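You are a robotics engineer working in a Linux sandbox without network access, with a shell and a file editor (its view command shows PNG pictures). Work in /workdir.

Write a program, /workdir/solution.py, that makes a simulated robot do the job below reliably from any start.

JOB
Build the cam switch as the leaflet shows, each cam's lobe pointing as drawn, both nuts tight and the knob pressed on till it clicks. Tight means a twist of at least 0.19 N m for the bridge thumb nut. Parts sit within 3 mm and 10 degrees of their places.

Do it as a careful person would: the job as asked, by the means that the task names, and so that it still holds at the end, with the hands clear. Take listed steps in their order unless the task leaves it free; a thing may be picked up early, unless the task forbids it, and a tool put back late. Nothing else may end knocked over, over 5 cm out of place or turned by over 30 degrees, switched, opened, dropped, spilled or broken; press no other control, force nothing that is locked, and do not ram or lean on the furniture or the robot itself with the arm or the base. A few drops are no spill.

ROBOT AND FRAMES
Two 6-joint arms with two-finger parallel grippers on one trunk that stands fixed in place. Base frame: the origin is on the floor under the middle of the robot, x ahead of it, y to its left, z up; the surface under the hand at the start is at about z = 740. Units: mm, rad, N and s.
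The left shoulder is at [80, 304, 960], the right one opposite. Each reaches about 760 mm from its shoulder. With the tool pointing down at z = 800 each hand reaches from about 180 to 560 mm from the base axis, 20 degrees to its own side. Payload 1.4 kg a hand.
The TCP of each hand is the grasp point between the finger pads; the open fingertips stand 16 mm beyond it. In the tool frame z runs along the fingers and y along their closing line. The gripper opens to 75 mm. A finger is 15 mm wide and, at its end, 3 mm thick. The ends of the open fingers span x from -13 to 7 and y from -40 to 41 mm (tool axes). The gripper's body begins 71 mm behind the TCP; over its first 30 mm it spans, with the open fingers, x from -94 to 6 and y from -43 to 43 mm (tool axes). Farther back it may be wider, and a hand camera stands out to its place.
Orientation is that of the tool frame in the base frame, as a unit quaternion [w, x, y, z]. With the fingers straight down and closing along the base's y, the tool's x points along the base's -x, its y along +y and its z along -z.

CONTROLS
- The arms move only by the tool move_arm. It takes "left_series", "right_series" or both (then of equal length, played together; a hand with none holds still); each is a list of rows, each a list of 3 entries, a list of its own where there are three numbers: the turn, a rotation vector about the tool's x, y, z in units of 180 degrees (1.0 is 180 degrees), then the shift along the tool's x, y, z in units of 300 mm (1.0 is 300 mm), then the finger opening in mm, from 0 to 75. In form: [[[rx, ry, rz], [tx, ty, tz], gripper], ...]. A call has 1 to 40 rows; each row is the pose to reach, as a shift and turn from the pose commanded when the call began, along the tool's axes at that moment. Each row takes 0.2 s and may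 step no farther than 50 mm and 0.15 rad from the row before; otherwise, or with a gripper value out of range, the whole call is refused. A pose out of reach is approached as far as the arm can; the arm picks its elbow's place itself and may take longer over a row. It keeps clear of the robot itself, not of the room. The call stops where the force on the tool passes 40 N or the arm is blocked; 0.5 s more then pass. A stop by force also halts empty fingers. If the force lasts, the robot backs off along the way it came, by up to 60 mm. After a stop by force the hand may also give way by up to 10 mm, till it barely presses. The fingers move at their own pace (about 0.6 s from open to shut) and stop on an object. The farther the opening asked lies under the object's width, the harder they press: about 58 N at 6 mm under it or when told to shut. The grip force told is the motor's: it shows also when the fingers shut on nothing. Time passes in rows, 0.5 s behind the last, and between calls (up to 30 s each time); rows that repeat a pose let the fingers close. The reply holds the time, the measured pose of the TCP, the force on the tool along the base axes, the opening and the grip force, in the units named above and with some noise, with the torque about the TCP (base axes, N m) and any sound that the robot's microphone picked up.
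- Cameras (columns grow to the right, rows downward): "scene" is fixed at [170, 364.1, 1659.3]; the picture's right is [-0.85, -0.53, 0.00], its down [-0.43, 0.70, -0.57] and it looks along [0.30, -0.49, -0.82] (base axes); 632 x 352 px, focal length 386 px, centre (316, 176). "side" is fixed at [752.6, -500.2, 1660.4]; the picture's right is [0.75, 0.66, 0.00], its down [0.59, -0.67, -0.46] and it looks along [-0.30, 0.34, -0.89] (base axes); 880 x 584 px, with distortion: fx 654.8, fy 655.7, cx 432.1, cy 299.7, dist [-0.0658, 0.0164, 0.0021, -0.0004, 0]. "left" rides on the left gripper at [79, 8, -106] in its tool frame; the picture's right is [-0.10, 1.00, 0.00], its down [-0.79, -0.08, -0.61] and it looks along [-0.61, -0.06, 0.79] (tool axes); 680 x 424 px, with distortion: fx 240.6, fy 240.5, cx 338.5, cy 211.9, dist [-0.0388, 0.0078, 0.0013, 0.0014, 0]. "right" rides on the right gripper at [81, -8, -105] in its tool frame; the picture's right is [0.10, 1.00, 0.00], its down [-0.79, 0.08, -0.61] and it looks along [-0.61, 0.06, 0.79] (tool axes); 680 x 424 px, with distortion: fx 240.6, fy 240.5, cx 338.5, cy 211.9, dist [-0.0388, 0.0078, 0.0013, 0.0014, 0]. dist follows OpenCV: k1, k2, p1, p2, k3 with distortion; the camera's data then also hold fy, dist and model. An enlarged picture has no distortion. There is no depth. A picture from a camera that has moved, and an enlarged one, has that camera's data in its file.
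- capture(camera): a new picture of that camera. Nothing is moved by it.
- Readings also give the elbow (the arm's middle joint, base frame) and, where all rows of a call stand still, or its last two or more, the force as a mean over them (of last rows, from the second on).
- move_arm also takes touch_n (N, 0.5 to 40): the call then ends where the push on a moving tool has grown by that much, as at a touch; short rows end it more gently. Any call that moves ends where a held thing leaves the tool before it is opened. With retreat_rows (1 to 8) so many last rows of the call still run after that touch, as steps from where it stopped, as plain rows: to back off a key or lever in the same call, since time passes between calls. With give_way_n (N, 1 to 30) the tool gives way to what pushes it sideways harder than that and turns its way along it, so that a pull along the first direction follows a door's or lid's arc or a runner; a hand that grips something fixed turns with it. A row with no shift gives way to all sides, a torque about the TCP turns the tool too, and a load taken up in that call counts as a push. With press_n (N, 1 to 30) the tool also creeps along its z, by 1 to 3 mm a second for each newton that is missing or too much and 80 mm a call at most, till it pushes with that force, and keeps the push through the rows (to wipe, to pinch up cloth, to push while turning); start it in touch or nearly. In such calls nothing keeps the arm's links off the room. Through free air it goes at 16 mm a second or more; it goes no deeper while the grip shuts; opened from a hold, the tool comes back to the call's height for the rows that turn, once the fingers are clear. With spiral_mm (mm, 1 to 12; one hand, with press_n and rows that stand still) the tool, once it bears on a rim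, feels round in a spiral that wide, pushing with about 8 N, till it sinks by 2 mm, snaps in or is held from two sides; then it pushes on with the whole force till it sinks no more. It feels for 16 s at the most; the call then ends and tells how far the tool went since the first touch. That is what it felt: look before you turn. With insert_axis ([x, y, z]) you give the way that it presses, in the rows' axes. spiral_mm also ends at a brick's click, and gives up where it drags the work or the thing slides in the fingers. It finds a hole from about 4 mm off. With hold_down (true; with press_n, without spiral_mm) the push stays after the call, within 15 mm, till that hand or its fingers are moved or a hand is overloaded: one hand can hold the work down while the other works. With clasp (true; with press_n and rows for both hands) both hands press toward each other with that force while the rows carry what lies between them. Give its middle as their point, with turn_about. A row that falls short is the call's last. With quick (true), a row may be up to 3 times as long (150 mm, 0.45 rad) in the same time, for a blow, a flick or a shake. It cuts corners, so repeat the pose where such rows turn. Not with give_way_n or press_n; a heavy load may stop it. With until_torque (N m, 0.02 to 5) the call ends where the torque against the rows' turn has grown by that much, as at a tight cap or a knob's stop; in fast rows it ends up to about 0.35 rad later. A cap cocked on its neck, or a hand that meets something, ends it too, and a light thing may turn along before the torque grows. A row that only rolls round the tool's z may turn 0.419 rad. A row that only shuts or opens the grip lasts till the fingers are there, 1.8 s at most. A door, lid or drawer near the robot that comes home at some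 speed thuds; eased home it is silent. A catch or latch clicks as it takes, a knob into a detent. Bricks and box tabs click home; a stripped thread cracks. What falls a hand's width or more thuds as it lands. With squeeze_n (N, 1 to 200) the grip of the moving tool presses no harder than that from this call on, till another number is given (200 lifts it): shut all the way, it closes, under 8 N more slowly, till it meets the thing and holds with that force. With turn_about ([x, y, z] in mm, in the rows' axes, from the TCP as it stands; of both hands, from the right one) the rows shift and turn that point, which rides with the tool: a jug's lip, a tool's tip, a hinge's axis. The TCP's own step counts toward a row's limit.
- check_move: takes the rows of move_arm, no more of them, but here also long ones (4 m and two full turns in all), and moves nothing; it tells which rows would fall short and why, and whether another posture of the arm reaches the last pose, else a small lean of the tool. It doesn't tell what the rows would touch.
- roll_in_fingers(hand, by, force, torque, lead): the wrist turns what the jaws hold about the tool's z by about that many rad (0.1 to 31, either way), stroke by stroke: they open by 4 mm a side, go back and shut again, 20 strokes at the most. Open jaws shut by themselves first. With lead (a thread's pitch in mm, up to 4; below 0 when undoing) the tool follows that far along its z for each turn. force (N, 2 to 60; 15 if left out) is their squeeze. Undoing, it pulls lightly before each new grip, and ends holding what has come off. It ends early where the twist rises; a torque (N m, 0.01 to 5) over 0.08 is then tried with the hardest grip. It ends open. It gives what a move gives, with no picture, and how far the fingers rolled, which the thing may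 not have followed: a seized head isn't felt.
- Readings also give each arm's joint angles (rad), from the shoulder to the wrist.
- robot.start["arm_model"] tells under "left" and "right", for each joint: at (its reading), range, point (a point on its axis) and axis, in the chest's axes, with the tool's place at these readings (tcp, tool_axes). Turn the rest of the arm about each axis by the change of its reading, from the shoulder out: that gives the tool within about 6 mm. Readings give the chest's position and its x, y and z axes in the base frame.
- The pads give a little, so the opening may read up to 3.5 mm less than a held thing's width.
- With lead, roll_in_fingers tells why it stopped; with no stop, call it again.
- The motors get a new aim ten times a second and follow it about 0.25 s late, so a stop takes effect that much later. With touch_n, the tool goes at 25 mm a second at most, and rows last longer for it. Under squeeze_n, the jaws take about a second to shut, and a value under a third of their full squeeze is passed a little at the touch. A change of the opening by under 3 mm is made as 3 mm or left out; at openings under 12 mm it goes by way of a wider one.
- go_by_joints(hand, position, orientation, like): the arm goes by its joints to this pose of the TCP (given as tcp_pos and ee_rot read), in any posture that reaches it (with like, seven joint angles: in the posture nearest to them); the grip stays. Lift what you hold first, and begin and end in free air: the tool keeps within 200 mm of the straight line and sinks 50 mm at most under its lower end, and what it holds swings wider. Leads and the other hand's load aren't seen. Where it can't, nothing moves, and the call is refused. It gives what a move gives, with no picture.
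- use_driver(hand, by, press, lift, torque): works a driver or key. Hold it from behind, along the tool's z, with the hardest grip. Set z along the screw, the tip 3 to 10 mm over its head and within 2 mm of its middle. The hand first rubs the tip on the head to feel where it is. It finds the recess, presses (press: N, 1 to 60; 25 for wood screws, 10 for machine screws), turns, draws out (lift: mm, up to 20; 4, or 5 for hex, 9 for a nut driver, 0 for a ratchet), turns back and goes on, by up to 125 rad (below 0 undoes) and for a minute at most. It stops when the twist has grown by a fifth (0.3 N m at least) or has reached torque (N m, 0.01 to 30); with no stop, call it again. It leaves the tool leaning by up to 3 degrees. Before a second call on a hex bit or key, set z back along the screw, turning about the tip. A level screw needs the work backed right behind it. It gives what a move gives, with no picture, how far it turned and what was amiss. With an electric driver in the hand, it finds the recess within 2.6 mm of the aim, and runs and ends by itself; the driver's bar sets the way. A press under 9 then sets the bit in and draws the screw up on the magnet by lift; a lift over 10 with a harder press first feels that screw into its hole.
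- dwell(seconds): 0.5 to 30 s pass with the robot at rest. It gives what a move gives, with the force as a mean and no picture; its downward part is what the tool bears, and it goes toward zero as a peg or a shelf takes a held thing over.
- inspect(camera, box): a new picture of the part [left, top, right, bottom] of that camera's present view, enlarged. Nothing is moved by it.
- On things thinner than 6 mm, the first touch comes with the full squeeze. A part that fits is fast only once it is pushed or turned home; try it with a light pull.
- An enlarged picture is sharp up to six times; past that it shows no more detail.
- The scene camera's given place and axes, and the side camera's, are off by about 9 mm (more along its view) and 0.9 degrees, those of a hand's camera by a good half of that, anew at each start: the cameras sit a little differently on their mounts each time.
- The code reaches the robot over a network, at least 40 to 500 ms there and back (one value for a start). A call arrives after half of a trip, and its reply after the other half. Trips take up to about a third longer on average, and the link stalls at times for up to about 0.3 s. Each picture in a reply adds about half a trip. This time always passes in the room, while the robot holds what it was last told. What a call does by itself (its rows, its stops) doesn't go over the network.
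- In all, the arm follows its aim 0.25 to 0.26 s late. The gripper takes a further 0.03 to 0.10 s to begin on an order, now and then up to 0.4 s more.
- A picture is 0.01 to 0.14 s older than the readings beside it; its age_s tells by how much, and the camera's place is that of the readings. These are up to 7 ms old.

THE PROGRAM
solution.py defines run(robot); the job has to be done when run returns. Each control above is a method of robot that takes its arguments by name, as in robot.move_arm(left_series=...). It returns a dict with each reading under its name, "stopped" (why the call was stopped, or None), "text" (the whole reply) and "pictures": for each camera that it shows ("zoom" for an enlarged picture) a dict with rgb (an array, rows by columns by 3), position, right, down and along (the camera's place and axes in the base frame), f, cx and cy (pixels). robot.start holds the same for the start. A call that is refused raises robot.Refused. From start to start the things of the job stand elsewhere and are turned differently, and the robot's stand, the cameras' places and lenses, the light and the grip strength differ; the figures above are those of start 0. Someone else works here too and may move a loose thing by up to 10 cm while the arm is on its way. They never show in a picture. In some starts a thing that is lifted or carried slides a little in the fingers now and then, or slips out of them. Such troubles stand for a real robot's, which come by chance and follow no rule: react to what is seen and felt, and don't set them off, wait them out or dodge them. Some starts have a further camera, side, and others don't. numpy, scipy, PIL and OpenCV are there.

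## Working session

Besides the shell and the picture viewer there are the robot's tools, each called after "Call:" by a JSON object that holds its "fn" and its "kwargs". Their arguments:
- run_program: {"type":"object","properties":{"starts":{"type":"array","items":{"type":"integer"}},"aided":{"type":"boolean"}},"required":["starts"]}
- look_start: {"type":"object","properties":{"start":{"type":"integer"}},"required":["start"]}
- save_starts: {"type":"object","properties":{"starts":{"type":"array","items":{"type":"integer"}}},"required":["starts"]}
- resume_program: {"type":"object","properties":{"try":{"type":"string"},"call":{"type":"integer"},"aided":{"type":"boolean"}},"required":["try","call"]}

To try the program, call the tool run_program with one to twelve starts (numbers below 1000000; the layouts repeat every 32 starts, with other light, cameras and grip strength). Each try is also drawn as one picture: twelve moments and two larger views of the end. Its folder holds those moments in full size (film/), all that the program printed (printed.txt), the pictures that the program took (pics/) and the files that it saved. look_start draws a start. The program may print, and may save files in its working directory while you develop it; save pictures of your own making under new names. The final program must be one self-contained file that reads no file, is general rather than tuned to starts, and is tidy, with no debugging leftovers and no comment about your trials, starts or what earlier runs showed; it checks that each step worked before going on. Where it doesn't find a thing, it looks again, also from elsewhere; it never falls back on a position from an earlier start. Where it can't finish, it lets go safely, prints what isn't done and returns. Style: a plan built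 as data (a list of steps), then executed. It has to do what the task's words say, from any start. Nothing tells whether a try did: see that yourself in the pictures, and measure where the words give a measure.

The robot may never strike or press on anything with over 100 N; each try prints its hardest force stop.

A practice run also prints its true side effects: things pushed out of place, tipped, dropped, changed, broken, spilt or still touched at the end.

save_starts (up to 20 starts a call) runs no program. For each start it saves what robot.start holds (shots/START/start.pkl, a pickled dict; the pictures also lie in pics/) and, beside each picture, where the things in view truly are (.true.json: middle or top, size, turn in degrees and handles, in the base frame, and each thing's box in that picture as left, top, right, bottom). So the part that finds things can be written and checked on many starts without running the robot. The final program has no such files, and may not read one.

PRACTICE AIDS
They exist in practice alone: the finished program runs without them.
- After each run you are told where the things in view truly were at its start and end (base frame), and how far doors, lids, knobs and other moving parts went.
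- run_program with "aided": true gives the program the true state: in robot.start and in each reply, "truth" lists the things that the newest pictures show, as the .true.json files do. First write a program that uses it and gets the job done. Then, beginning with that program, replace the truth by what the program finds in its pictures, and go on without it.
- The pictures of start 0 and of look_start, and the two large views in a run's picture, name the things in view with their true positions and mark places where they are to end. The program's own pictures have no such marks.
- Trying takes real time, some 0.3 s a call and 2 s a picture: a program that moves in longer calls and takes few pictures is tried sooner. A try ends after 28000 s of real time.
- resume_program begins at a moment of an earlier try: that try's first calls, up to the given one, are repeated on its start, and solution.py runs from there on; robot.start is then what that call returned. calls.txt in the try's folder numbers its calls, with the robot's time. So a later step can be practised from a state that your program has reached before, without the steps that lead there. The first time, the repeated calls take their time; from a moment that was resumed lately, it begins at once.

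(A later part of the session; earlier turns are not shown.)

```bash
cd /workdir; wc -l src/*.py; cat src/80_build.py
```

```text
  117 src/10_geom.py
  274 src/20_vision.py
  142 src/25_shapes.py
  118 src/27_kinds.py
   61 src/30_chain.py
  250 src/40_hand.py
  106 src/50_calib.py
  139 src/60_find.py
  194 src/70_grips.py
  427 src/80_build.py
   39 src/90_plan.py
 1867 total
# ---------------------------------------------------------------- building

TRIES = 25  # moves for each step: rests on the table, checks and repairs included
SEARCHES = 4  # of the whole table
LOOKOUTS = [(290, 22, 520), (215, 0, 320)]  # the camera's x, the tool's tilt and the x of what it overlooks
PIVOTS = about(PAD, np.array([ry(a) @ rz(b) for a in range(-40, 41, 10) for b in range(-24, 25, 12)]))
PITCH = 1.0
TIGHT, ENOUGH = 0.36, 0.28  # N m: the twist aimed at, and that which will do where something gives


class Builder:
    def __init__(self, robot):
        self.robot = robot
        self.hands = [Hand(robot, side) for side in ("left", "right")]
        self.number = 0  # of the step in hand
        self.route = None
        self.base_lost = False
        self.rest = None  # the pose in which the part was set down
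        self.last_seen = None  # the y at which it was last seen or held
        self.placer = None  # the hand that has brought it to its posts
        self.last_hold = None  # that hand's grip, its opening and the height that it can reach down to
        self.tried = []  # the tool poses with which it has been taken, or missed
        self.searches = 0  # how often it has been looked for in vain
        self.misses = []  # the heights over the tips at which it was seen to stop in the present grip

    @property
    def step(self):
        return PLAN[self.number]

    @property
    def kind(self):
        return self.step.kind

    @property
    def holder(self):
        return next((hand for hand in self.hands if hand.grip is not None), None)

    def build(self):
        try:
            calibrate(self.hands)
            while self.number < len(PLAN):
                self.do_step()
                self.number += 1
        except (Trouble, self.robot.Refused) as trouble:
            print(f"Stopped: {trouble}. Not done:", ", ".join(step.kind.name for step in PLAN[self.number:]))
        for _ in range(3):
            if self.attempt(self.withdraw):
                break

    def do_step(self):
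        self.route = Route(self.hands, self.number)
        self.rest = self.last_seen = self.placer = None
        self.tried, self.searches = [], 0
        if not any(self.attempt(self.advance) for _ in range(TRIES) if self.searches < SEARCHES):
            raise Trouble(f"the {self.kind.name} could not be fitted")

    def attempt(self, action):
        try:
            for hand in self.hands:
                if hand.grip is not None and (hand.width < 8 or hand.opening > 0):
                    hand.grip, self.last_seen = None, hand.tool[1, 3]
                if hand.grip is None and hand.opening == 0:
                    hand.set_opening(hand.width + 12)
            return action()
        except (Trouble, self.robot.Refused) as trouble:
            trace('TROUBLE', trouble)
            print(f"Trying again: {trouble}.")
            return False

    def advance(self):
        """Does what the state of things asks for next. Says whether the step is done."""
        if self.base_lost:
            self.find_base_again()
        if self.placer and not self.holder:
            height = self.find_on_posts(self.placer)
            if height is not None:
                return self.step.finish(self, height)
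            self.placer = None
        hand = self.holder or self.fetch()
        cost, spun, drop = self.route.seating(hand)
        detour, tool, rest = self.route.resting(hand)
        trace('route', self.number, hand.side, cost, drop, detour)
        if cost > detour or not hand.grip_seen or len(self.misses) > 9:
            self.set_down(hand, tool, rest)
        else:
            hand.grip = spun @ hand.grip
            self.thread(hand, drop)
            self.slide(hand, drop)
        return False

    def withdraw(self):
        if self.holder:
            self.set_down(self.holder, *self.route.resting(self.holder)[1:])
        for hand in self.hands:
            hand.park()
        return True

    def use(self, hand):
        """Gets the other arm out of the way."""
        for other in self.hands:
            if other is not hand:
                other.park()
        return hand

    # ---- seeing

    def screens(self, hand):
        return [hand.fingers(), (assembly(self.number), hand.base)]

    def sightings(self):
        """Yields (hand, pose, surroundings) for parts of the step's kind, looking from more and more places."""
        kind, (left, right) = self.kind, self.hands
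        rest, self.rest = self.rest, None
        if rest is not None:
            yield None, rest, bare_table
        side = 1 if kind in (BARRIER, SWITCH, NUT) else -1
        ys = [left.base[1, 3] + side * aside for aside in (255, 0, -255, 450, -450)]
        for y, (x, tilt, middle) in product(ys if self.last_seen is None else [self.last_seen] + ys, LOOKOUTS):
            forth, aside = ring(35, SEARCHES - 1, start=60)[self.searches - 1] if self.searches else (0, 0)
            hand, R = left if y > 0 else right, pointing(0, tilt)
            stands = pose([x + forth, y + 2 * aside, 1070] - R @ hand.mount[:3, 3] - np.outer(np.arange(0, 120, 20), UP), R)
            stands = stands[hand.slack(stands) > 0.03]
            if not len(stands):
                continue
            self.use(hand).travel(stands[0], 75)
            survey = Survey(hand.look(level(rect(340, 520, (middle, y)), TABLE)), self.screens(hand), y)
            for place in survey.places(kind):
                view = hand.look(span(place, kind.radius + 12))
                T, score = recognise(kind, view, place, 6 + kind.radius / 2, self.screens(hand))
                trace('spot', kind.name, place, score, score > 0 and has_colour(kind, view, T, survey.table_tone))
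                if score > GOOD_FIT - 0.04 * self.searches and has_colour(kind, view, T, survey.table_tone):
                    yield hand, T, survey.surroundings(kind, T)

    def spot_again(self, hand, T, radius):
        """Measures a loose part from near by."""
        kind, middle = self.kind, at(T, self.kind.middle)
        view = hand.look(span(middle, 0.8 * kind.radius + radius))
        found, score = track(kind.shape, [view], T, radius, self.screens(hand), rz([0, -8, 8]))
        if score < 0.6:
            other = recognise(kind, view, middle, radius, self.screens(hand))
            found, score = other if score_of(other) > max(score + 0.03, GOOD_FIT) else (found, score)
        trace('again', score, at(found, kind.middle) - middle, np.degrees(turn_of(found @ inv(T))))
        if score < GOOD_FIT - 0.06 * min(3, len(self.tried)):
            raise Trouble(f"the {kind.name} is no longer where it was seen")
        return kind.like(found, T)

    def see_grip(self, hand, view=None):
        """Measures how the part sits in the fingers."""
        kind, hand.grip_seen = self.kind, False
        if hand.width < 8:
            raise Trouble(f"the {kind.name} has slipped out")
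        view = view or hand.look(at(hand.tool @ inv(hand.grip), kind.middle + 1.5 * (kind.shape.corners - kind.middle)))
        guess, screens = hand.tool @ inv(hand.grip), self.screens(hand)
        fits = [kind.fit(view, guess, (6, 3, 3), screens)]
        if fits[0][1] < 0.7:
            guesses = [T for T in hand.tool @ PIVOTS @ inv(hand.grip) if kind.facing(view, T) > 0.25]
            fits += [kind.fit(view, T, (12, 6, 3, 3), screens) for T in search(kind.shape, guesses, view, view.f / 12, 3, screens)[:5]]
        T, score = max(fits, key=lambda found: found[1] + 0.03 * (found is fits[0])
                       - 0.002 * degrees_of(inv(guess) @ kind.like(found[0], guess)))
        trace(' grip', score, hand.width, (inv(guess) @ T)[:3, 3], np.degrees(turn_of(inv(guess) @ T)))
        if score < 0.45:
            raise Trouble(f"the {kind.name} cannot be made out in the hand")
        hand.grip, hand.grip_seen = inv(kind.like(T, guess)) @ hand.tool, True

    def see_base(self, hand):
        """Measures the base, and the part in the hand over it. Gives a close picture of the posts and the part."""
        step = self.step
        part = hand.base @ step.seat if hand.grip is None else hand.tool @ inv(hand.grip)
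        tips = at(hand.base, span(np.r_[step.seat[:2, 3], step.tip - 8], 20))
        views = [hand.look(at(hand.base, BASE_SPAN)), hand.look(np.vstack([tips, at(part, step.kind.shape.corners)]))]
        screens = [hand.fingers(), (step.kind.shape, part if hand.grip is None else hand.tool @ inv(hand.grip))]
        shape, guess, spread = assembly(self.number), levelled(hand.base), [20, 20, 3, 0.6, 0.6, 8]
        T, score = track(shape, views, guess, 15, screens, spread=spread)
        if score < 0.58:
            T, score = max([(T, score), track(shape, views, guess, 30, screens, rz([0, -5, 5, -10, 10]), spread)], key=score_of)
        trace(' base', score, at(T, step.seat[:3, 3]) - at(hand.base, step.seat[:3, 3]), np.degrees(turn_of(inv(hand.base) @ T)))
        if score < 0.53:
            self.base_lost = True
            raise Trouble("the base is not where it was")
        hand.base = T
        if hand.grip is not None:
            self.see_grip(hand, views[-1])
        return views[-1]

    def find_base_again(self):
        hand = self.use(self.holder or self.placer or self.hands[0])
        moved = levelled(find_base(hand, assembly(self.number))[1]) @ inv(levelled(hand.base))
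        moved[2, 3] = 0
        for hand in self.hands:
            hand.base = moved @ hand.base
        self.route, self.base_lost = Route(self.hands, self.number), False

    def height_on_posts(self, hand):
        """How high over its seat the part is seen on its posts, or None."""
        step, view = self.step, self.see_base(hand)
        guesses = [hand.base @ shifted(step.seat, UP * height) for height in np.arange(0, step.travel, 4)]
        guesses += search(step.kind.shape, guesses, view, view.f / 40, 3, self.screens(hand))[:2]
        fits = [fit([(step.kind.shape, view)], T, (9, 5, 3, 3), self.screens(hand), [0.7, 0.7, 4, 1, 1, 2]) for T in guesses]
        T, score = max(fits, key=score_of)
        *aside, height = (inv(hand.base @ step.seat) @ T)[:3, 3]
        trace('SEAT', self.number, score, np.r_[aside, height], np.degrees(turn_of(inv(hand.base @ step.seat) @ T)))
        return height if score > 0.52 and norm(aside) < 3.5 else None

    def find_on_posts(self, hand):
        """The same, looking from other sides if need be."""
        height, middle = self.height_on_posts(hand), at(hand.base @ self.step.seat, self.kind.middle)
        for yaw in (-40, 40, 0):
            stand = viewing(hand, middle, heading(middle - hand.chain.foot) + yaw, 15, 230)
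            if height is None and hand.slack(stand) > 0.05:
                hand.travel(stand, 60)
                height = self.height_on_posts(hand)
        return height

    def held(self, hand):
        """The held part's pose relative to its seat, in the base's axes."""
        M = inv(hand.base) @ hand.tool @ inv(hand.grip)
        return pose(M[:3, 3] - self.step.seat[:3, 3], M[:3, :3] @ self.step.seat[:3, :3].T)

    def over_seat(self, hand, height, grip=None):
        """The tool's pose with the part that high over its seat."""
        return hand.base @ shifted(self.step.seat, UP * height) @ (hand.grip if grip is None else grip)

    # ---- taking and setting down

    def fetch(self):
        """Finds a part and takes it; gives the hand that holds it."""
        for seer, T, surroundings in self.sightings():
            options = [(hand, *self.route.grasp(hand, T, surroundings, self.tried)) for hand in self.hands]
            hand, cost, tool, opening = min(options, key=lambda option: option[1] + 0.2 * (option[0] is not seer))
            trace('fetch', self.kind.name, hand.side, np.array([o[1] for o in options]), T[:3, 3], lean(T @ pose(R=rx(180))), lean(tool), opening)
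            if np.isfinite(cost):
                self.last_seen, self.misses = T[1, 3], []
                try:
                    self.take(self.use(hand), T, surroundings, tool, opening)
                finally:
                    self.tried.append(tool)
                return hand
        self.searches += 1
        raise Trouble(f"no {self.kind.name} is found within reach")

    def take(self, hand, T, surroundings, tool, opening):
        hand.travel(shifted(tool, upward(tool) * 38), min(75, opening + 14))
        T = self.spot_again(hand, T, 22)
        cost, tool, opening = self.route.grasp(hand, T, surroundings, self.tried, hand.tool)
        if not np.isfinite(cost):
            raise Trouble(f"there is no room to take the {self.kind.name}")
        way, grip = upward(tool), inv(T) @ tool
        hand.glide(shifted(tool, way * 30), hand.swung(tool, 7), opening=opening)
        for _ in range(3):
            T = self.spot_again(hand, T, 6)
            tools = T @ self.kind.spins @ grip
            tool = tools[np.argmax((tools[:, :3, :3] * hand.tool[:3, :3]).sum((1, 2)))]
            if degrees_of(inv(hand.tool) @ tool) > 25:
                self.rest = T
                raise Trouble(f"the {self.kind.name} lies otherwise than it seemed")
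            if hand.line_up(tool, PAD, 1.5):
                break
        for extra in (1, 2.5, 4):
            left = at(hand.tool, PAD)[2] - at(tool, PAD)[2]
            if left > 1:
                hand.sink(left + extra)
                trace('sunk', left, at(hand.tool, PAD) - at(tool, PAD))
        hand.shut()
        hand.grip = inv(T) @ hand.tool
        hand.grip[:3, 3] -= hand.grip[:3, 1] * (hand.grip[:3, 1] @ (hand.grip[:3, 3] - grip[:3, 3]))
        hand.grip = self.kind.swung(hand.grip)
        trace('closed', hand.width, hand.reply[hand.side + '_grasp_force'])
        if hand.width < 8:
            hand.set_opening(opening)
        hand.glide(shifted(hand.tool, way * 40))
        if hand.opening > 0:
            raise Trouble(f"the fingers missed the {self.kind.name}")
        self.see_grip(hand)

    def let_go(self, hand, rise):
        hand.set_opening(min(75, hand.width + 12))
        hand.grip = None
        hand.glide(shifted(hand.tool, UP * rise))

    def set_down(self, hand, tool, rest):
        hand.travel(shifted(tool, UP * 12))
        hand.glide(shifted(tool, UP * -4), free=False)
        trace('down', hand.tool[:3, 3] - tool[:3, 3])
        self.rest, self.last_seen, self.placer = rest, tool[1, 3], None
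        self.let_go(hand, 35)

    # ---- fitting

    def thread(self, hand, drop):
        """Gets the held part started on its posts."""
        step, planned = self.step, hand.grip
        hand.travel(hand.swung(self.over_seat(hand, step.travel), 2.5 * HOVER))
        self.placer, self.last_hold = hand, (hand.grip, hand.width + 12, drop)
        self.see_base(hand)
        for patience in range(20):
            if norm((inv(planned) @ hand.grip)[:3, 3]) > 5 or degrees_of(inv(planned) @ hand.grip) > 7:
                raise Trouble(f"the {self.kind.name} has slid in the fingers")
            entry, point = shifted(self.over_seat(hand, step.travel - 0.5), self.allowance(hand)), inv(hand.grip)[:3, 3]
            steps, shifts = hand.steps_to(entry, point)
            gap, tilt = -shifts[1, 2], degrees_between((hand.forward(hand.q + steps) @ inv(entry))[:3, 2], UP)
            trace('gap', gap, self.held(hand)[:2, 3], np.degrees(turn_of(self.held(hand))), tilt)
            if not 3 < gap < HOVER + 6 or tilt > 3 or np.abs(steps[WRIST]).max() > np.radians(1.5):
                hand.glide(hand.swung(entry, 10 + max(0, 3 - gap) / 2), free=gap > 3)
            elif hand.line_up(entry, point, step.play * (1 + patience / 20), self.kind.reach):
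                hand.sink(gap + 9)
                if self.entered(hand):
                    return
                self.misses.append(self.held(hand)[2, 3] - step.travel)
                hand.glide(shifted(hand.tool, UP * HOVER))
            self.see_base(hand)
        raise Trouble(f"the {self.kind.name} does not go over its posts")

    def allowance(self, hand):
        """How far aside to aim after misses: the height at which the part stopped shows how its distance was misjudged."""
        if not self.misses:
            return np.zeros(3)
        sight = (hand.tool @ inv(hand.grip) - hand.tool @ hand.mount)[:3, 3]
        error = np.median(self.misses) + 0.7
        along = np.clip((error - np.clip(error, -0.5, 0.5)) * sight[:2] / sight[2], -1.3, 1.3)
        count = len(self.misses)
        return np.r_[along * (count % 4 > 0) + ring(0.7, 5)[2 * count % 5] * (count > 2), 0]

    def entered(self, hand):
        """Whether the part is seen well on its posts; where that is in doubt it is pushed on first."""
        step = self.step
        for push in (8, 10, 0):
            self.see_base(hand)
            held = self.held(hand)
            trace('entered', held[:3, 3] - UP * step.travel, np.degrees(turn_of(held)))
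            if held[2, 3] > step.travel - 2 or norm(held[:2, 3]) > 3.5 or degrees_of(held) > 7:
                return False
            if held[2, 3] < max(step.travel - 4.5, step.stop + 2.5):
                return True
            if push:
                hand.glide(self.over_seat(hand, held[2, 3] - push), free=False)
        return False

    def slide(self, hand, drop):
        """Guides the part down its posts as far as the hand can follow, centring it where it catches, and lets go."""
        stalls = 0
        while stalls < 3 and (height := self.held(hand)[2, 3]) > drop + 2.5:
            hand.glide(self.over_seat(hand, max(height - 16, drop)), free=False)
            trace('slide', self.held(hand)[:3, 3], np.degrees(turn_of(self.held(hand))))
            if self.held(hand)[2, 3] > height - 1.5:
                stalls += 1
                hand.sink(-3)
                self.see_base(hand)
                hand.line_up(self.over_seat(hand, self.held(hand)[2, 3] - 2), inv(hand.grip)[:3, 3], 0.4, self.kind.reach)
                hand.sink(7 + 2 * stalls)
                trace('stall', self.held(hand)[:3, 3], np.degrees(turn_of(self.held(hand))))
        self.let_go(hand, self.step.travel + 2 * HOVER - self.held(hand)[2, 3])

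    def straddle(self, hand, grip, opening, height):
        """Brings the open fingers round the part where it is on its posts."""
        self.placer = self.use(hand)
        hand.travel(self.over_seat(hand, self.step.travel + HOVER, grip), opening)
        self.see_base(hand)
        hand.glide(self.over_seat(hand, height, grip), free=False)

    def settle(self, height):
        """A sliding part is done once it is down; one that has caught is taken again and guided on."""
        if height < 2:
            return True
        hand, (grip, opening, drop) = self.placer, self.last_hold
        self.straddle(hand, grip, opening, height)
        hand.shut()
        hand.grip = grip
        self.see_base(hand)
        self.slide(hand, min(drop, height - 3))
        return False

    def screw_home(self, height):
        """Runs the nut down with a light grip, stroke by stroke, and then tightens it."""
        (hand, grips), height = best_stroke(self.hands, self.step), max(height, 0)
        gain = PITCH * STROKE_STEP * (len(grips) - 1) / 360
        middle = len(grips) // 2
        self.straddle(hand, grips[middle], 38, height)
        hand.follow(self.over_seat(hand, height, grips[middle::-1]))
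        for _ in range(int(1.5 * height / gain / 5) + 3):
            needed, low = int((max(height, 0) + 0.2) / gain) + 1, height
            for count in range(min(needed, 5)):
                stroke = self.over_seat(hand, max(0, height - count * gain), grips)
                hand.shut(20)
                hand.follow(stroke, free=False, push=4)
                trace('stroke', hand.width, hand.twist)
                hand.set_opening(38)
                hand.follow(stroke[::-1])
            tight = needed <= 5 and self.tighten(hand, self.over_seat(hand, 0, grips))
            height = self.height_on_posts(hand)
            if height is None or tight:
                break
        hand.follow(self.over_seat(hand, low, grips[:middle + 1]))
        hand.glide(shifted(hand.tool, UP * 2 * HOVER))
        return tight and height is not None and abs(height) < 1.8

    def tighten(self, hand, stroke):
        """One stroke with the full grip, feeling the twist after each few degrees. Says whether it got tight."""
        hand.shut()
        twists = []
        for tool in stroke[1:]:
            hand.follow([tool], free=False, push=8)
            twists.append(hand.twist)
            tight = twists[-1] > TIGHT or len(twists) > 3 and min(twists[-4:]) > ENOUGH
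            if tight:
                break
        trace('tighten', np.array(twists))
        hand.set_opening(38)
        hand.follow(stroke[len(twists)::-1])
        return tight

    def press_home(self, height):
        """Presses the knob harder and harder till it clicks."""
        hand, grips = best_stroke(self.hands, self.step)
        self.straddle(hand, grips[len(grips) // 2], 38, height)
        hand.shut()
        q, clicked = hand.q, False
        for force in range(10, 40, 4):
            going = hand.send([q + hand.pressing(q, force)] * 4)
            clicked = bool(hand.reply.get("heard"))
            trace('press', force, hand.reply[hand.side + '_force'], hand.reply.get("heard"))
            if clicked or not going:
                break
        self.let_go(hand, 2 * HOVER)
        height = self.find_on_posts(hand)
        return height is not None and height < (1.0 if clicked else 0.5)
```

```bash
cd /workdir; for d in runs/033*; do echo == $d; grep "tighten" $d/trace.txt | cut -c1-150; grep "press" $d/trace.txt | tail -2; grep -c "press" $d/trace.txt; done; tail -30 runs/033_start55/trace.txt
```

```text
== runs/033_start54
[733 1350] tighten [0.06 0.07 0.03 0.07 0.02 0.02 0.07 0.02 0.01 0.03 0.08 0.13 0.19 0.24 0.32 0.43]
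[910 1804] tighten [0.03 0.18 0.3  0.41]
[952 1875] press 18 [-0.4, 0.4, 16.0] None
[953 1876] press 22 [-3.2, -2.0, 19.4] snap
4
== runs/033_start55
[758 1446] tighten [0.36 0.45]
[933 1891] tighten [0.24 0.37]
[1258 2367] press 30 [5.8, -2.6, 27.2] None
[1259 2368] press 34 [-1.7, 0.8, 4.1] snap
91
== runs/033_start56
[883 1538] tighten [0.21 0.05 0.02 0.29 0.45]
[1031 1916] tighten [0.06 0.15 0.29 0.45]
[1087 2001] press 22 [-3.5, 1.5, 19.1] None
[1088 2002] press 26 [-3.6, 2.0, 22.4] snap
5
== runs/033_start57
[732 1278] tighten [0.3  0.29 0.19 0.16 0.4 ]
[867 1644] tighten [0.16 0.13 0.23 0.35 0.36 0.44]
[915 1715] press 22 [-7.2, -3.4, 19.5] None
[916 1716] press 26 [-6.2, -2.7, 22.6] snap
5
== runs/033_start58
[789 1351] tighten [0.39]
[914 1685] tighten [0.3  0.38]
[996 1807] press 30 [-1.4, 0.4, 25.8] None
[997 1808] press 34 [-0.2, 0.1, 4.1] None
11
== runs/033_start69
[698 1274] tighten [0.03 0.06 0.04 0.03 0.03 0.02 0.01 0.02 0.   0.01 0.   0.03 0.03 0.01 0.01 0.01 0.02 0.04 0.03 0.07 0.01 0.06]
[713 1312] tighten [0.32 0.34 0.22 0.08 0.26 0.45]
[855 1696] tighten [0.05 0.02 0.05 0.01 0.04 0.03 0.03 0.03 0.04 0.   0.02 0.   0.04 0.   0.01 0.03 0.01 0.02 0.01 0.02 0.06 0.04 0.02 0.03]
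[865 1723] tighten [0.37]
[937 1848] press 26 [-3.9, 2.2, 23.9] None
[938 1850] press 30 [2.9, -2.0, 27.4] snap
6
== runs/033_start75
[722 1323] tighten [0.1  0.16 0.31 0.36 0.53]
[876 1717] tighten [0.02 0.04 0.11 0.05 0.14 0.2  0.3  0.34 0.49]
[925 1791] press 26 [-4.1, -2.7, 23.7] None
[926 1793] press 30 [-0.2, -0.9, 27.3] snap
6
== runs/033_start77
[899 1473] tighten [0.07 0.02 0.03 0.05 0.01 0.   0.05 0.   0.03 0.   0.03 0.04 0.03 0.01 0.01 0.01 0.01 0.03 0.02 0.03 0.03 0.02 0.02 0.02 0.04 0.02 
[912 1508] tighten [0.2  0.24 0.34 0.41]
[1051 1871] tighten [0.36 0.39]
[1118 1979] press 26 [-1.0, -1.0, 24.2] None
[1119 1981] press 30 [-2.7, 1.8, 28.3] snap
6
== runs/033_start78
[774 1379] tighten [0.04 0.   0.   0.   0.01 0.   0.03 0.03 0.02 0.05 0.   0.03 0.04 0.01 0.02 0.11 0.1  0.15 0.26 0.28 0.35 0.4 ]
[905 1745] tighten [0.28 0.24 0.1  0.07 0.33 0.38]
[950 1817] press 10 [10.7, -1.9, 12.5] None
[951 1818] press 14 [-6.4, 1.4, 11.1] snap
2
== runs/033_start81
[745 1225] tighten [0.29 0.37]
[881 1575] tighten [0.02 0.14 0.24 0.28 0.33 0.48]
[926 1645] press 26 [-1.2, 1.1, 21.0] None
[927 1647] press 30 [-0.9, 1.0, 3.7] snap
6
== runs/033_start82
[1053 2044] tighten [0.2  0.29 0.39]
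[1213 2482] tighten [0.02 0.15 0.32 0.39]
[1256 2551] press 14 [0.3, -0.6, 13.1] None
[1257 2552] press 18 [-3.1, -2.1, 16.5] snap
3
== runs/033_start84
[736 1263] tighten [0.2  0.12 0.3  0.39]
[868 1621] tighten [0.25 0.27 0.06 0.3  0.43]
[917 1689] press 26 [-2.1, -1.0, 23.4] None
[918 1691] press 30 [-5.0, -3.3, 25.3] snap
6
[1216 2306] press 14 [3.7, -0.7, 13.8] None
[1217 2308] press 18 [1.2, 0.1, 17.1] None
[1218 2309] press 22 [-3.0, 1.0, 19.3] None
[1219 2311] press 26 [-0.9, -0.2, 25.1] None
[1220 2313] press 30 [-0.9, 0.3, 3.8] None
[1224 2317]  base 0.67 [-0.41  0.18 -0.05] [ 0.02  0.05 -0.04]
[1224 2317] SEAT 15 0.8 [ 0.27 -0.15  1.62] [ 0.08 -0.1   0.  ]
[1226 2317]  base 0.67 [-0.04  0.07  0.12] [ 0.04 -0.02  0.03]
[1226 2317] SEAT 15 0.81 [ 0.35 -0.06  1.56] [ 0.   -0.07  0.  ]
[1231 2325]  base 0.67 [ 0.24  0.13 -0.44] [-0.07 -0.04  0.02]
[1234 2332] press 10 [4.4, -2.4, 9.9] None
[1235 2334] press 14 [2.7, -2.5, 12.7] None
[1236 2335] press 18 [1.4, -1.4, 17.0] None
[1237 2337] press 22 [1.4, -1.1, 20.9] None
[1238 2338] press 26 [-0.4, -0.8, 23.2] None
[1239 2340] press 30 [-1.5, 0.8, 3.1] None
[1243 2344]  base 0.67 [0.05 0.24 0.22] [0.07 0.06 0.  ]
[1243 2344] SEAT 15 0.77 [0.33 0.06 1.46] [ 0.1  -0.11 -0.15]
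[1245 2344]  base 0.67 [ 0.11  0.01 -0.05] [-0.01 -0.01  0.03]
[1245 2344] SEAT 15 0.77 [ 0.19 -0.03  1.64] [ 0.01 -0.08  0.  ]
[1250 2353]  base 0.66 [ 0.23  0.32 -0.16] [-0.01 -0.06  0.04]
[1253 2359] press 10 [1.1, -1.0, 9.2] None
[1254 2361] press 14 [-3.0, 1.4, 12.5] None
[1255 2362] press 18 [-0.6, 0.9, 17.4] None
[1256 2364] press 22 [-1.5, 0.3, 20.1] None
[1257 2366] press 26 [2.6, -1.5, 24.6] None
[1258 2367] press 30 [5.8, -2.6, 27.2] None
[1259 2368] press 34 [-1.7, 0.8, 4.1] snap
[1263 2372]  base 0.67 [-0.27 -0.39  0.08] [-0.    0.09 -0.07]
[1263 2372] SEAT 15 0.81 [0.36 0.14 0.29] [ 0.01 -0.12 -0.  ]
```

```bash
cd /workdir; cat src/40_hand.py; sed -n 984,1000p runs/033_start55/calls.txt | cut -c1-400
```

```text
# How far each joint's aim has to lead it before it moves, upward and downward in its reading,
# and how much farther for each metre that the arm is stretched out.
FRICTION = np.radians([[0.5, 0.55, 0.9, 0.95, 0.95, 0.8], [-0.5, -0.5, -1.15, -1.0, -0.95, -0.85]])
FRICTION_GROWTH = np.radians([[0, 2.45, 0, 0, 0, 0], [0, -3.3, 0, 0, 0, 0]])
# A one-row pulse moves a joint by this share of its size beyond a threshold.
PULSE_GAIN = np.array([1, 1, 1, 0.5, 0.48, 0.42])
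PULSE_THRESHOLD = np.radians([0, 0, 0, 1.05, 1.3, 1.15])
STIFFNESS = np.array([80, 80, 80, 10, 10, 10])  # N m for each rad that a joint is off its aim
WRIST, FINE = [3, 4, 5], [1, 3, 4, 5]
CARRY_HEIGHT = 885.0


def camera_pose(picture):
    axes = np.array([picture["right"], picture["down"], picture["along"]]).T
    return pose(picture["position"], Rotation.from_matrix(axes).as_matrix())


def row_lengths(A, B):
    """How many rows of move_arm it takes from one pose to another."""
    return max(norm(B[:3, 3] - A[:3, 3]) / 48, norm(turn_of(inv(A) @ B)) / 0.145)


class Hand:
    """One arm with its gripper and camera. Poses given to and by it are true ones, not readings."""

    def __init__(self, robot, side):
        self.robot, self.side = robot, side
        self.sign = 1 if side == "left" else -1
        self.chain = Chain(robot.start, side)
        self.errors = np.zeros(15)  # joint offsets behind the tool's turn, those behind its place, a shift
        self.friction = np.zeros((2, 6))  # what this arm has beyond the usual
        self.thresholds = np.tile(PULSE_THRESHOLD, (2, 1))  # upward and downward
        self.take_in(robot.start)
        self.aim = self.read
        self.drift = np.inf  # the calls since the aim was last known for sure
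        self.opening = 75
        self.lens = robot.start["pictures"][side]
        self.mount = self.stated_mount = inv(self.read) @ camera_pose(self.lens)
        self.looks = 0
        self.base = None  # where this hand last saw the base
        self.grip = None  # the tool's pose in the frame of the part that it holds
        self.grip_seen = False

    # ---- where it is

    def take_in(self, reply):
        self.read = pose(reply[self.side + "_tcp_pos"],
                         Rotation.from_quat(np.roll(reply[self.side + "_ee_rot"], -1)).as_matrix())
        self.width = reply[self.side + "_gripper_width"]
        self.reply = reply

    @property
    def q(self):
        return self.chain.joints(self.read)

    @property
    def tool(self):
        return self.forward(self.q)

    def forward(self, q, errors=None):
        turned, placed, shift = np.split(self.errors if errors is None else errors, [6, 12])
        return pose(self.chain.forward(q + placed)[..., :3, 3] + shift, self.chain.forward(q + turned)[..., :3, :3])

    def joints(self, T):
        read = T
        for _ in range(3):
            q = self.chain.joints(read)
            read, got = self.chain.forward(q), self.forward(q)
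            read = pose(read[..., :3, 3] + T[..., :3, 3] - got[..., :3, 3], (read @ inv(got) @ T)[..., :3, :3])
        return self.chain.joints(read)

    def slack(self, T):
        return np.minimum(self.chain.slack(self.joints(T)), self.chain.slack(self.chain.joints(T)))

    # ---- seeing

    def look(self, points):
        """An enlarged picture of the place that the points span."""
        local = at(inv(self.tool @ self.mount), points)
        flat = np.clip(local[:, :2] / np.maximum(local[:, 2:], 1), -1.6, 1.6)
        square = (flat ** 2).sum(1, keepdims=True)
        k1, k2 = self.lens["dist"][:2]
        pixels = flat * (1 + k1 * square + k2 * square ** 2) * self.lens["f"] + [self.lens["cx"], self.lens["cy"]]
        size = np.array(self.lens["rgb"].shape[1::-1])
        low, high = np.clip(pixels.min(0), 0, size), np.clip(pixels.max(0), 0, size)
        half = np.maximum((high - low) / 2, size / 12)
        middle = np.clip((low + high) / 2, half, size - half)
        box = np.r_[middle - half, middle + half].round(1).tolist()
        picture = self.robot.inspect(camera=self.side, box=box)["pictures"]["zoom"]
        self.looks += 1
        self.stated_mount = blend(self.stated_mount, inv(self.read) @ camera_pose(picture), 1 / min(self.looks, 15))
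        self.read = camera_pose(picture) @ inv(self.stated_mount)
        return View(picture, self.tool @ self.mount)

    def fingers(self):
        """The gripper as a screen for fits."""
        return gripper_shape(round(self.width * 2) / 2), self.tool

    # ---- moving

    def send(self, aims, openings=None, **options):
        """Plays joint aims as rows, filled in and split into calls as the limits ask."""
        rows, last = [], self.aim
        for q, opening in zip(aims, [self.opening] * len(aims) if openings is None else openings):
            T = self.chain.forward(q)
            count = max(1, int(np.ceil(row_lengths(last, T))))
            rows += [(blend(last, T, k / count), opening) for k in range(1, count + 1)]
            last = T
        while rows:
            batch, rows = rows[:40], rows[40:]
            steps = [(inv(self.aim) @ T, opening) for T, opening in batch]
            series = [[(turn_of(S) / np.pi).tolist(), (S[:3, 3] / 300).tolist(), float(opening)] for S, opening in steps]
            self.take_in(self.robot.move_arm(**{self.side + "_series": series}, **options))
            self.aim, self.opening = batch[-1]
            self.drift += 1
            if self.reply["stopped"] or "out of reach" in self.reply["text"]:
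                self.aim, self.drift = self.read, np.inf
                return False
        return True

    def ramp(self, poses, start, pace=0.8):
        """Joint aims that ease along poses from the joints at start, each leading its joint by the friction."""
        path = [start] + list(self.joints(np.array(poses)))
        read = self.chain.forward(np.array(path))
        marks = np.cumsum([0] + [row_lengths(A, B) + 1e-6 for A, B in zip(read, read[1:])])
        strides = np.r_[0.4, 0.8, np.ones(max(0, int(np.ceil(marks[-1] / pace - 2.1)))), 0.55, 0.25, 0.1]
        stops = np.cumsum(strides) / strides.sum() * marks[-1]
        qs = np.array([np.interp(stops, marks, joint) for joint in np.transpose(path)]).T
        aims, way, held = [], np.zeros(6), start.copy()
        for q in qs:
            due = np.abs(q - held) > np.radians(0.15)
            way[due], held[due] = np.sign(q - held)[due], q[due]
            leads = FRICTION + self.friction + FRICTION_GROWTH * self.chain.stretch(q) / 1000
            aims.append(q + np.select([way > 0, way < 0], leads))
        return aims + aims[-1:] * 2 + [qs[-1]]

    def pressing(self, q, force):
        """How far the joints' aims have to lead for the pads to press down with that force."""
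        heights = (self.chain.forward(q + 1e-3 * np.eye(7, 6)) @ [*PAD, 1])[:, 2]
        return force * (heights[6] - heights[:6]) / STIFFNESS

    @property
    def twist(self):
        """The lesser of two measures of the torque about the upright: the reading, and how far the wrist lags."""
        lag = self.chain.joints(self.aim)[5] - self.q[5]
        return min(abs(self.reply[self.side + "_ft_torque"][2]), abs(STIFFNESS[5] * lag))

    def follow(self, poses, free=True, opening=None, push=0):
        """Goes along poses, changing the opening at the highest. A free move also teaches the friction."""
        aims = self.ramp(poses, self.q)
        aims[:-1] = [q + self.pressing(q, push) for q in aims[:-1]]
        heights = self.chain.forward(np.array(aims))[:, 2, 3]
        risen = np.maximum.accumulate(heights > heights.max() - 8)
        if not self.send(aims, np.where(risen, self.opening if opening is None else opening, self.opening)):
            raise Trouble(f"the {self.side} arm was stopped on its way")
        if free:
            lead, short = aims[-2] - aims[-1], np.clip(aims[-1] - self.q, -0.008, 0.008)
            self.friction = np.clip(self.friction + 0.2 * short * [lead > 0, lead < 0], -0.009, 0.009)

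    @staticmethod
    def line(A, B):
        count = int(np.ceil(row_lengths(A, B) * 2)) + 1
        return [blend(A, B, k / count) for k in range(1, count + 1)]

    def glide(self, *goals, **options):
        """Goes along straight lines through the goals."""
        self.follow([T for A, B in zip([self.tool, *goals], goals) for T in self.line(A, B)], **options)

    def climb(self, T):
        """Poses from T straight up to carrying height, drawn in toward the shoulder only where reach asks."""
        inward = unit((self.chain.foot - T[:3, 3]) * [1, 1, 0])
        ups = np.arange(0, max(1, CARRY_HEIGHT + 5 - T[2, 3]), 10)
        poses = shifted(T, ups[:, None, None] * UP + np.outer(np.arange(0, 120, 3), inward))
        return list(poses[np.arange(len(ups)), np.argmax(np.minimum(self.slack(poses), min(0.01, self.slack(T))), 1)])

    def travel(self, goal, opening=None):
        """Goes up, over everything that stands on the table and down to the goal."""
        if self.slack(goal) < -0.05:
            raise Trouble(f"a place is out of the {self.side} arm's reach")
        if self.drift > 30:
            self.send(self.ramp(self.climb(self.tool), self.q))
            self.fix_aim()
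        up, down = self.climb(self.tool), self.climb(goal)[::-1]
        share = np.linspace(0, 1, 20)[1:-1, None]
        over = self.forward(self.joints(up[-1]) * (1 - share) + self.joints(down[0]) * share)
        over[:, 2, 3] = np.maximum(over[:, 2, 3], min(up[-1][2, 3], down[0][2, 3]))
        self.follow(up + list(over) + down, opening=opening)

    def fix_aim(self):
        """Rows count from the robot's own aim; after a stop or many calls it is set anew, in free air."""
        here = self.read
        try:
            self.take_in(self.robot.go_by_joints(
                hand=self.side, position=here[:3, 3].tolist(), like=list(self.reply[self.side + "_joint angles"]),
                orientation=np.roll(Rotation.from_matrix(here[:3, :3]).as_quat(), 1).tolist()))
            self.aim, self.drift = here, 0
        except self.robot.Refused:
            pass

    def steps_to(self, goal, point):
        """Shoulder and wrist steps that bring a point of the tool and its heading to the goal's.

        Also gives how far each of these steps moves the point."""
        q, here = self.q, self.tool
        moves = np.array([np.r_[at(T, point) - at(here, point), turn_of(T @ inv(here))[2]]
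                          for T in [*self.forward(q + np.eye(6)[FINE] * 1e-3), goal]])
        steps, shifts = np.zeros(6), np.zeros((6, 3))
        steps[FINE] = np.linalg.solve(moves[:4].T, moves[4]) * 1e-3
        shifts[FINE] = moves[:4, :3] * steps[FINE, None] * 1e3
        return steps, shifts

    def line_up(self, goal, point, tolerance, reach=12):
        """Nudges the wrist till the shoulder alone would bring the tool to the goal.

        Reach is how far the work extends from the point. Says whether it was lined up already."""
        for count in range(3):
            steps, shifts = self.steps_to(goal, point)
            miss = norm(shifts[WRIST].sum(0)) + reach * abs(steps[5])
            trace('  lineup', count, miss, np.degrees(steps[FINE]), shifts[1, 2])
            if miss < tolerance:
                break
            steps[:3] = 0
            due = np.abs(steps) * [0, 0, 0, 250, 170, 45 + reach] > tolerance / 4
            ways, q = due * np.array([steps > 0, steps < 0]), self.q
            size = np.minimum(np.abs(steps) / PULSE_GAIN + (ways * self.thresholds).sum(0), np.radians(4.5))
            self.send([q + due * np.sign(steps) * size, q + due * steps])
            short = np.clip(np.sign(steps) * (q + steps - self.q) / PULSE_GAIN, -0.008, 0.008)
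            self.thresholds = np.clip(self.thresholds + 0.4 * ways * short, *np.radians([0.4, 2.6]))
        return count == 0

    def swung(self, T, height):
        """Where the shoulder alone takes a tool pose when it lifts the fingertips by that height."""
        q, step = self.joints(T), np.eye(6)[1] * 1e-3
        return self.forward(q + step * height / (at(self.forward(q + step), PAD) - at(T, PAD))[2])

    def sink(self, depth):
        self.follow([self.swung(self.tool, -depth)], free=False)

    def set_opening(self, opening, **options):
        self.send([self.q] * 2, [self.opening, opening], **options)

    def shut(self, squeeze=200):
        self.set_opening(0, squeeze_n=squeeze)

    def park(self):
        rest = pose([300, self.sign * 330, 960], pointing(0, 5))
        if norm(self.tool[:3, 3] - rest[:3, 3]) > 60:
            self.travel(rest)


984 1971.9 s inspect
985 1975.0 s move_arm
986 1976.3 s move_arm
987 1978.1 s move_arm
988 1979.7 s move_arm
989 1981.2 s move_arm
990 1982.8 s move_arm
991 1984.4 s move_arm
992 1986.3 s move_arm
993 1987.6 s move_arm
994 1990.0 s move_arm
995 1990.3 s inspect
996 1990.7 s inspect
997 1991.5 s inspect
998 1991.9 s inspect
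999 1995.3 s move_arm
1000 1996.3 s go_by_joints
```

```bash
cd /workdir/dev; cat st.py lg.py; python3 st.py 033_start55 033_start58 033_start81 | tail -60; tail -40 ../runs/033_start58/trace.txt
```

```text
from lg import *
for run in sys.argv[1:]:
    st,L=load(run); last=None
    for e in L:
        if e[1] not in('note','inspect'):
            x=[l for l in extra(e[3]) if not l.startswith('stops so')]
            if x and x!=last: print(run,e[3]['n'],e[1],' | '.join(x)[:230])
            last=x or last
import pickle,cv2,numpy as np,glob,sys
sys.path.insert(0,'/workdir/dev')
from sol import *
np.set_printoptions(precision=2,suppress=True,linewidth=200)
def trace(*a): print(*[round(float(x),2) if isinstance(x,(float,np.floating)) else x for x in a])
import sol; sol.trace=trace
def load(run):
    f=open(sorted(glob.glob(f'/workdir/runs/{run}/log.pkl'))[0],'rb'); st,L=pickle.load(f)
    while True:
        try: L+=pickle.load(f)[1]
        except EOFError: return st,L
def pic(e):
    p=dict(list(e[3]['pictures'].values())[0]); p['rgb']=cv2.imdecode(p['rgb'],1); return p
def sheet(ims,cols,scale=1,out='/workdir/v/m.png',labels=None):
    ims=[cv2.resize(i,None,fx=scale,fy=scale,interpolation=cv2.INTER_AREA if scale<1 else cv2.INTER_CUBIC) for i in ims]
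    w=max(i.shape[1] for i in ims);h=max(i.shape[0] for i in ims)
    M=np.zeros((h*((len(ims)+cols-1)//cols),w*cols,3),np.uint8)
    for k,i in enumerate(ims):
        i=i.copy(); cv2.putText(i,str(labels[k] if labels else k),(3,14),0,0.5,(255,0,255),1)
        M[(k//cols)*h:(k//cols)*h+i.shape[0],(k%cols)*w:(k%cols)*w+i.shape[1]]=i
    cv2.imwrite(out,M)
def draw(view,items,r=12):
    im=np.ascontiguousarray(view.rgb[...,::-1])
    for k,it in enumerate(items):
        P,W,u,n=view.visible(*it)
        for p in u: cv2.circle(im,tuple(np.round(p*16).astype(int)),r,[(0,255,0),(255,0,255),(0,255,255)][k%3],-1,cv2.LINE_AA,4)
    return im
def extra(r): return [l for l in r.get('text','').split('\n') if not l.startswith(('clock','left_','right_','chest ')) and 'allow a turn' not in l]
033_start55 992 move_arm stopped in row 4 (left hand): the arm was blocked; the commanded pose is now the measured one
033_start55 1259 move_arm heard: snap | stopped in row 3 (left hand): the arm was blocked; the commanded pose is now the measured one
033_start58 979 move_arm heard: snap
033_start58 997 move_arm stopped in row 4 (left hand): the arm was blocked; the commanded pose is now the measured one
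033_start81 927 move_arm heard: snap | stopped in row 4 (left hand): the arm was blocked; the commanded pose is now the measured one
[954 1760]  grip 0.74 22.6 [ 0.55  0.37 -0.53] [ 0.21 -0.1  -0.24]
[954 1760] gap 35.2 [7.78 7.88] [ 4.35 -1.52 -0.22] 1.45
[957 1763]  base 0.67 [-0.29 -0.67 -0.32] [-0.05  0.1  -0.1 ]
[957 1763]  grip 0.73 22.6 [-0.24 -0.18  0.2 ] [-0.18  0.15  0.08]
[957 1763] gap 9.8 [-1.98  1.92] [ 0.84 -0.14  0.14] 0.61
[957 1763]   lineup 0 2.79 [ 1.17 -0.27  0.76 -0.04] -9.8
[958 1764]   lineup 1 0.64 [ 1.19  0.1  -0.13  0.1 ] -9.96
[960 1764]  base 0.68 [-0.05  0.53  0.06] [0.04 0.04 0.  ]
[960 1764]  grip 0.75 22.6 [ 0.07  0.04 -0.05] [ 0.02 -0.04 -0.02]
[960 1764] gap 9.61 [1.64 2.84] [ 0.92 -1.12 -0.03] 0.59
[960 1764]   lineup 0 1.14 [ 1.15  0.22 -0.17  0.01] -9.61
[961 1766]   lineup 1 0.15 [ 1.14  0.01 -0.03  0.08] -9.52
[963 1766]  base 0.68 [ 0.01 -0.16 -0.01] [ 0.01 -0.02  0.01]
[963 1766]  grip 0.74 22.6 [ 0.01 -0.    0.  ] [-0.01 -0.03 -0.02]
[963 1766] gap 9.6 [0.52 2.33] [ 0.81 -0.84  0.03] 0.62
[963 1766]   lineup 0 0.32 [1.15 0.02 0.09 0.  ] -9.6
[966 1769]  base 0.64 [-0.23  0.28 -0.05] [-0.02  0.08  0.03]
[966 1769]  grip 0.74 22.6 [-0.09 -0.07  0.08] [-0.   -0.11 -0.02]
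[966 1769] entered [ 0.18  0.06 -7.18] [-0.69 -0.61 -0.02]
[970 1773]  base 0.67 [ 0.59 -0.32  0.14] [ 0.09 -0.01 -0.01]
[970 1773] SEAT 15 0.82 [0.06 0.1  1.72] [-0.12 -0.03  0.  ]
[973 1778]  base 0.67 [-0.69 -1.77  0.71] [-0.08 -0.26 -0.14]
[976 1783] press 10 [-1.0, 0.6, 8.7] None
[977 1784] press 14 [-5.7, 2.4, 11.2] None
[978 1786] press 18 [-1.6, 0.4, 16.4] None
[979 1787] press 22 [0.5, -1.3, 19.5] snap
[983 1791]  base 0.6 [-0.33  1.15 -1.64] [-0.42  0.09  0.15]
[983 1791] SEAT 15 0.82 [0.68 0.66 2.11] [0.33 0.03 0.  ]
[985 1791]  base 0.67 [ 0.48 -1.11  1.85] [ 0.49 -0.1  -0.13]
[985 1791] SEAT 15 0.81 [0.23 0.27 0.13] [ 0.08  0.05 -0.01]
[988 1795]  base 0.67 [-0.2  -0.19  0.12] [-0.01  0.03 -0.05]
[991 1800] press 10 [3.5, -2.2, 9.7] None
[992 1802] press 14 [-2.8, 1.8, 12.0] None
[993 1803] press 18 [1.3, 0.0, 15.8] None
[994 1804] press 22 [-0.6, -1.7, 19.6] None
[995 1806] press 26 [-4.4, 2.1, 23.2] None
[996 1807] press 30 [-1.4, 0.4, 25.8] None
[997 1808] press 34 [-0.2, 0.1, 4.1] None
[1001 1812]  base 0.67 [-0.15 -0.13 -0.77] [-0.14 -0.    0.  ]
[1001 1812] SEAT 15 0.82 [0.12 0.04 0.3 ] [-0.02  0.05 -0.01]
```

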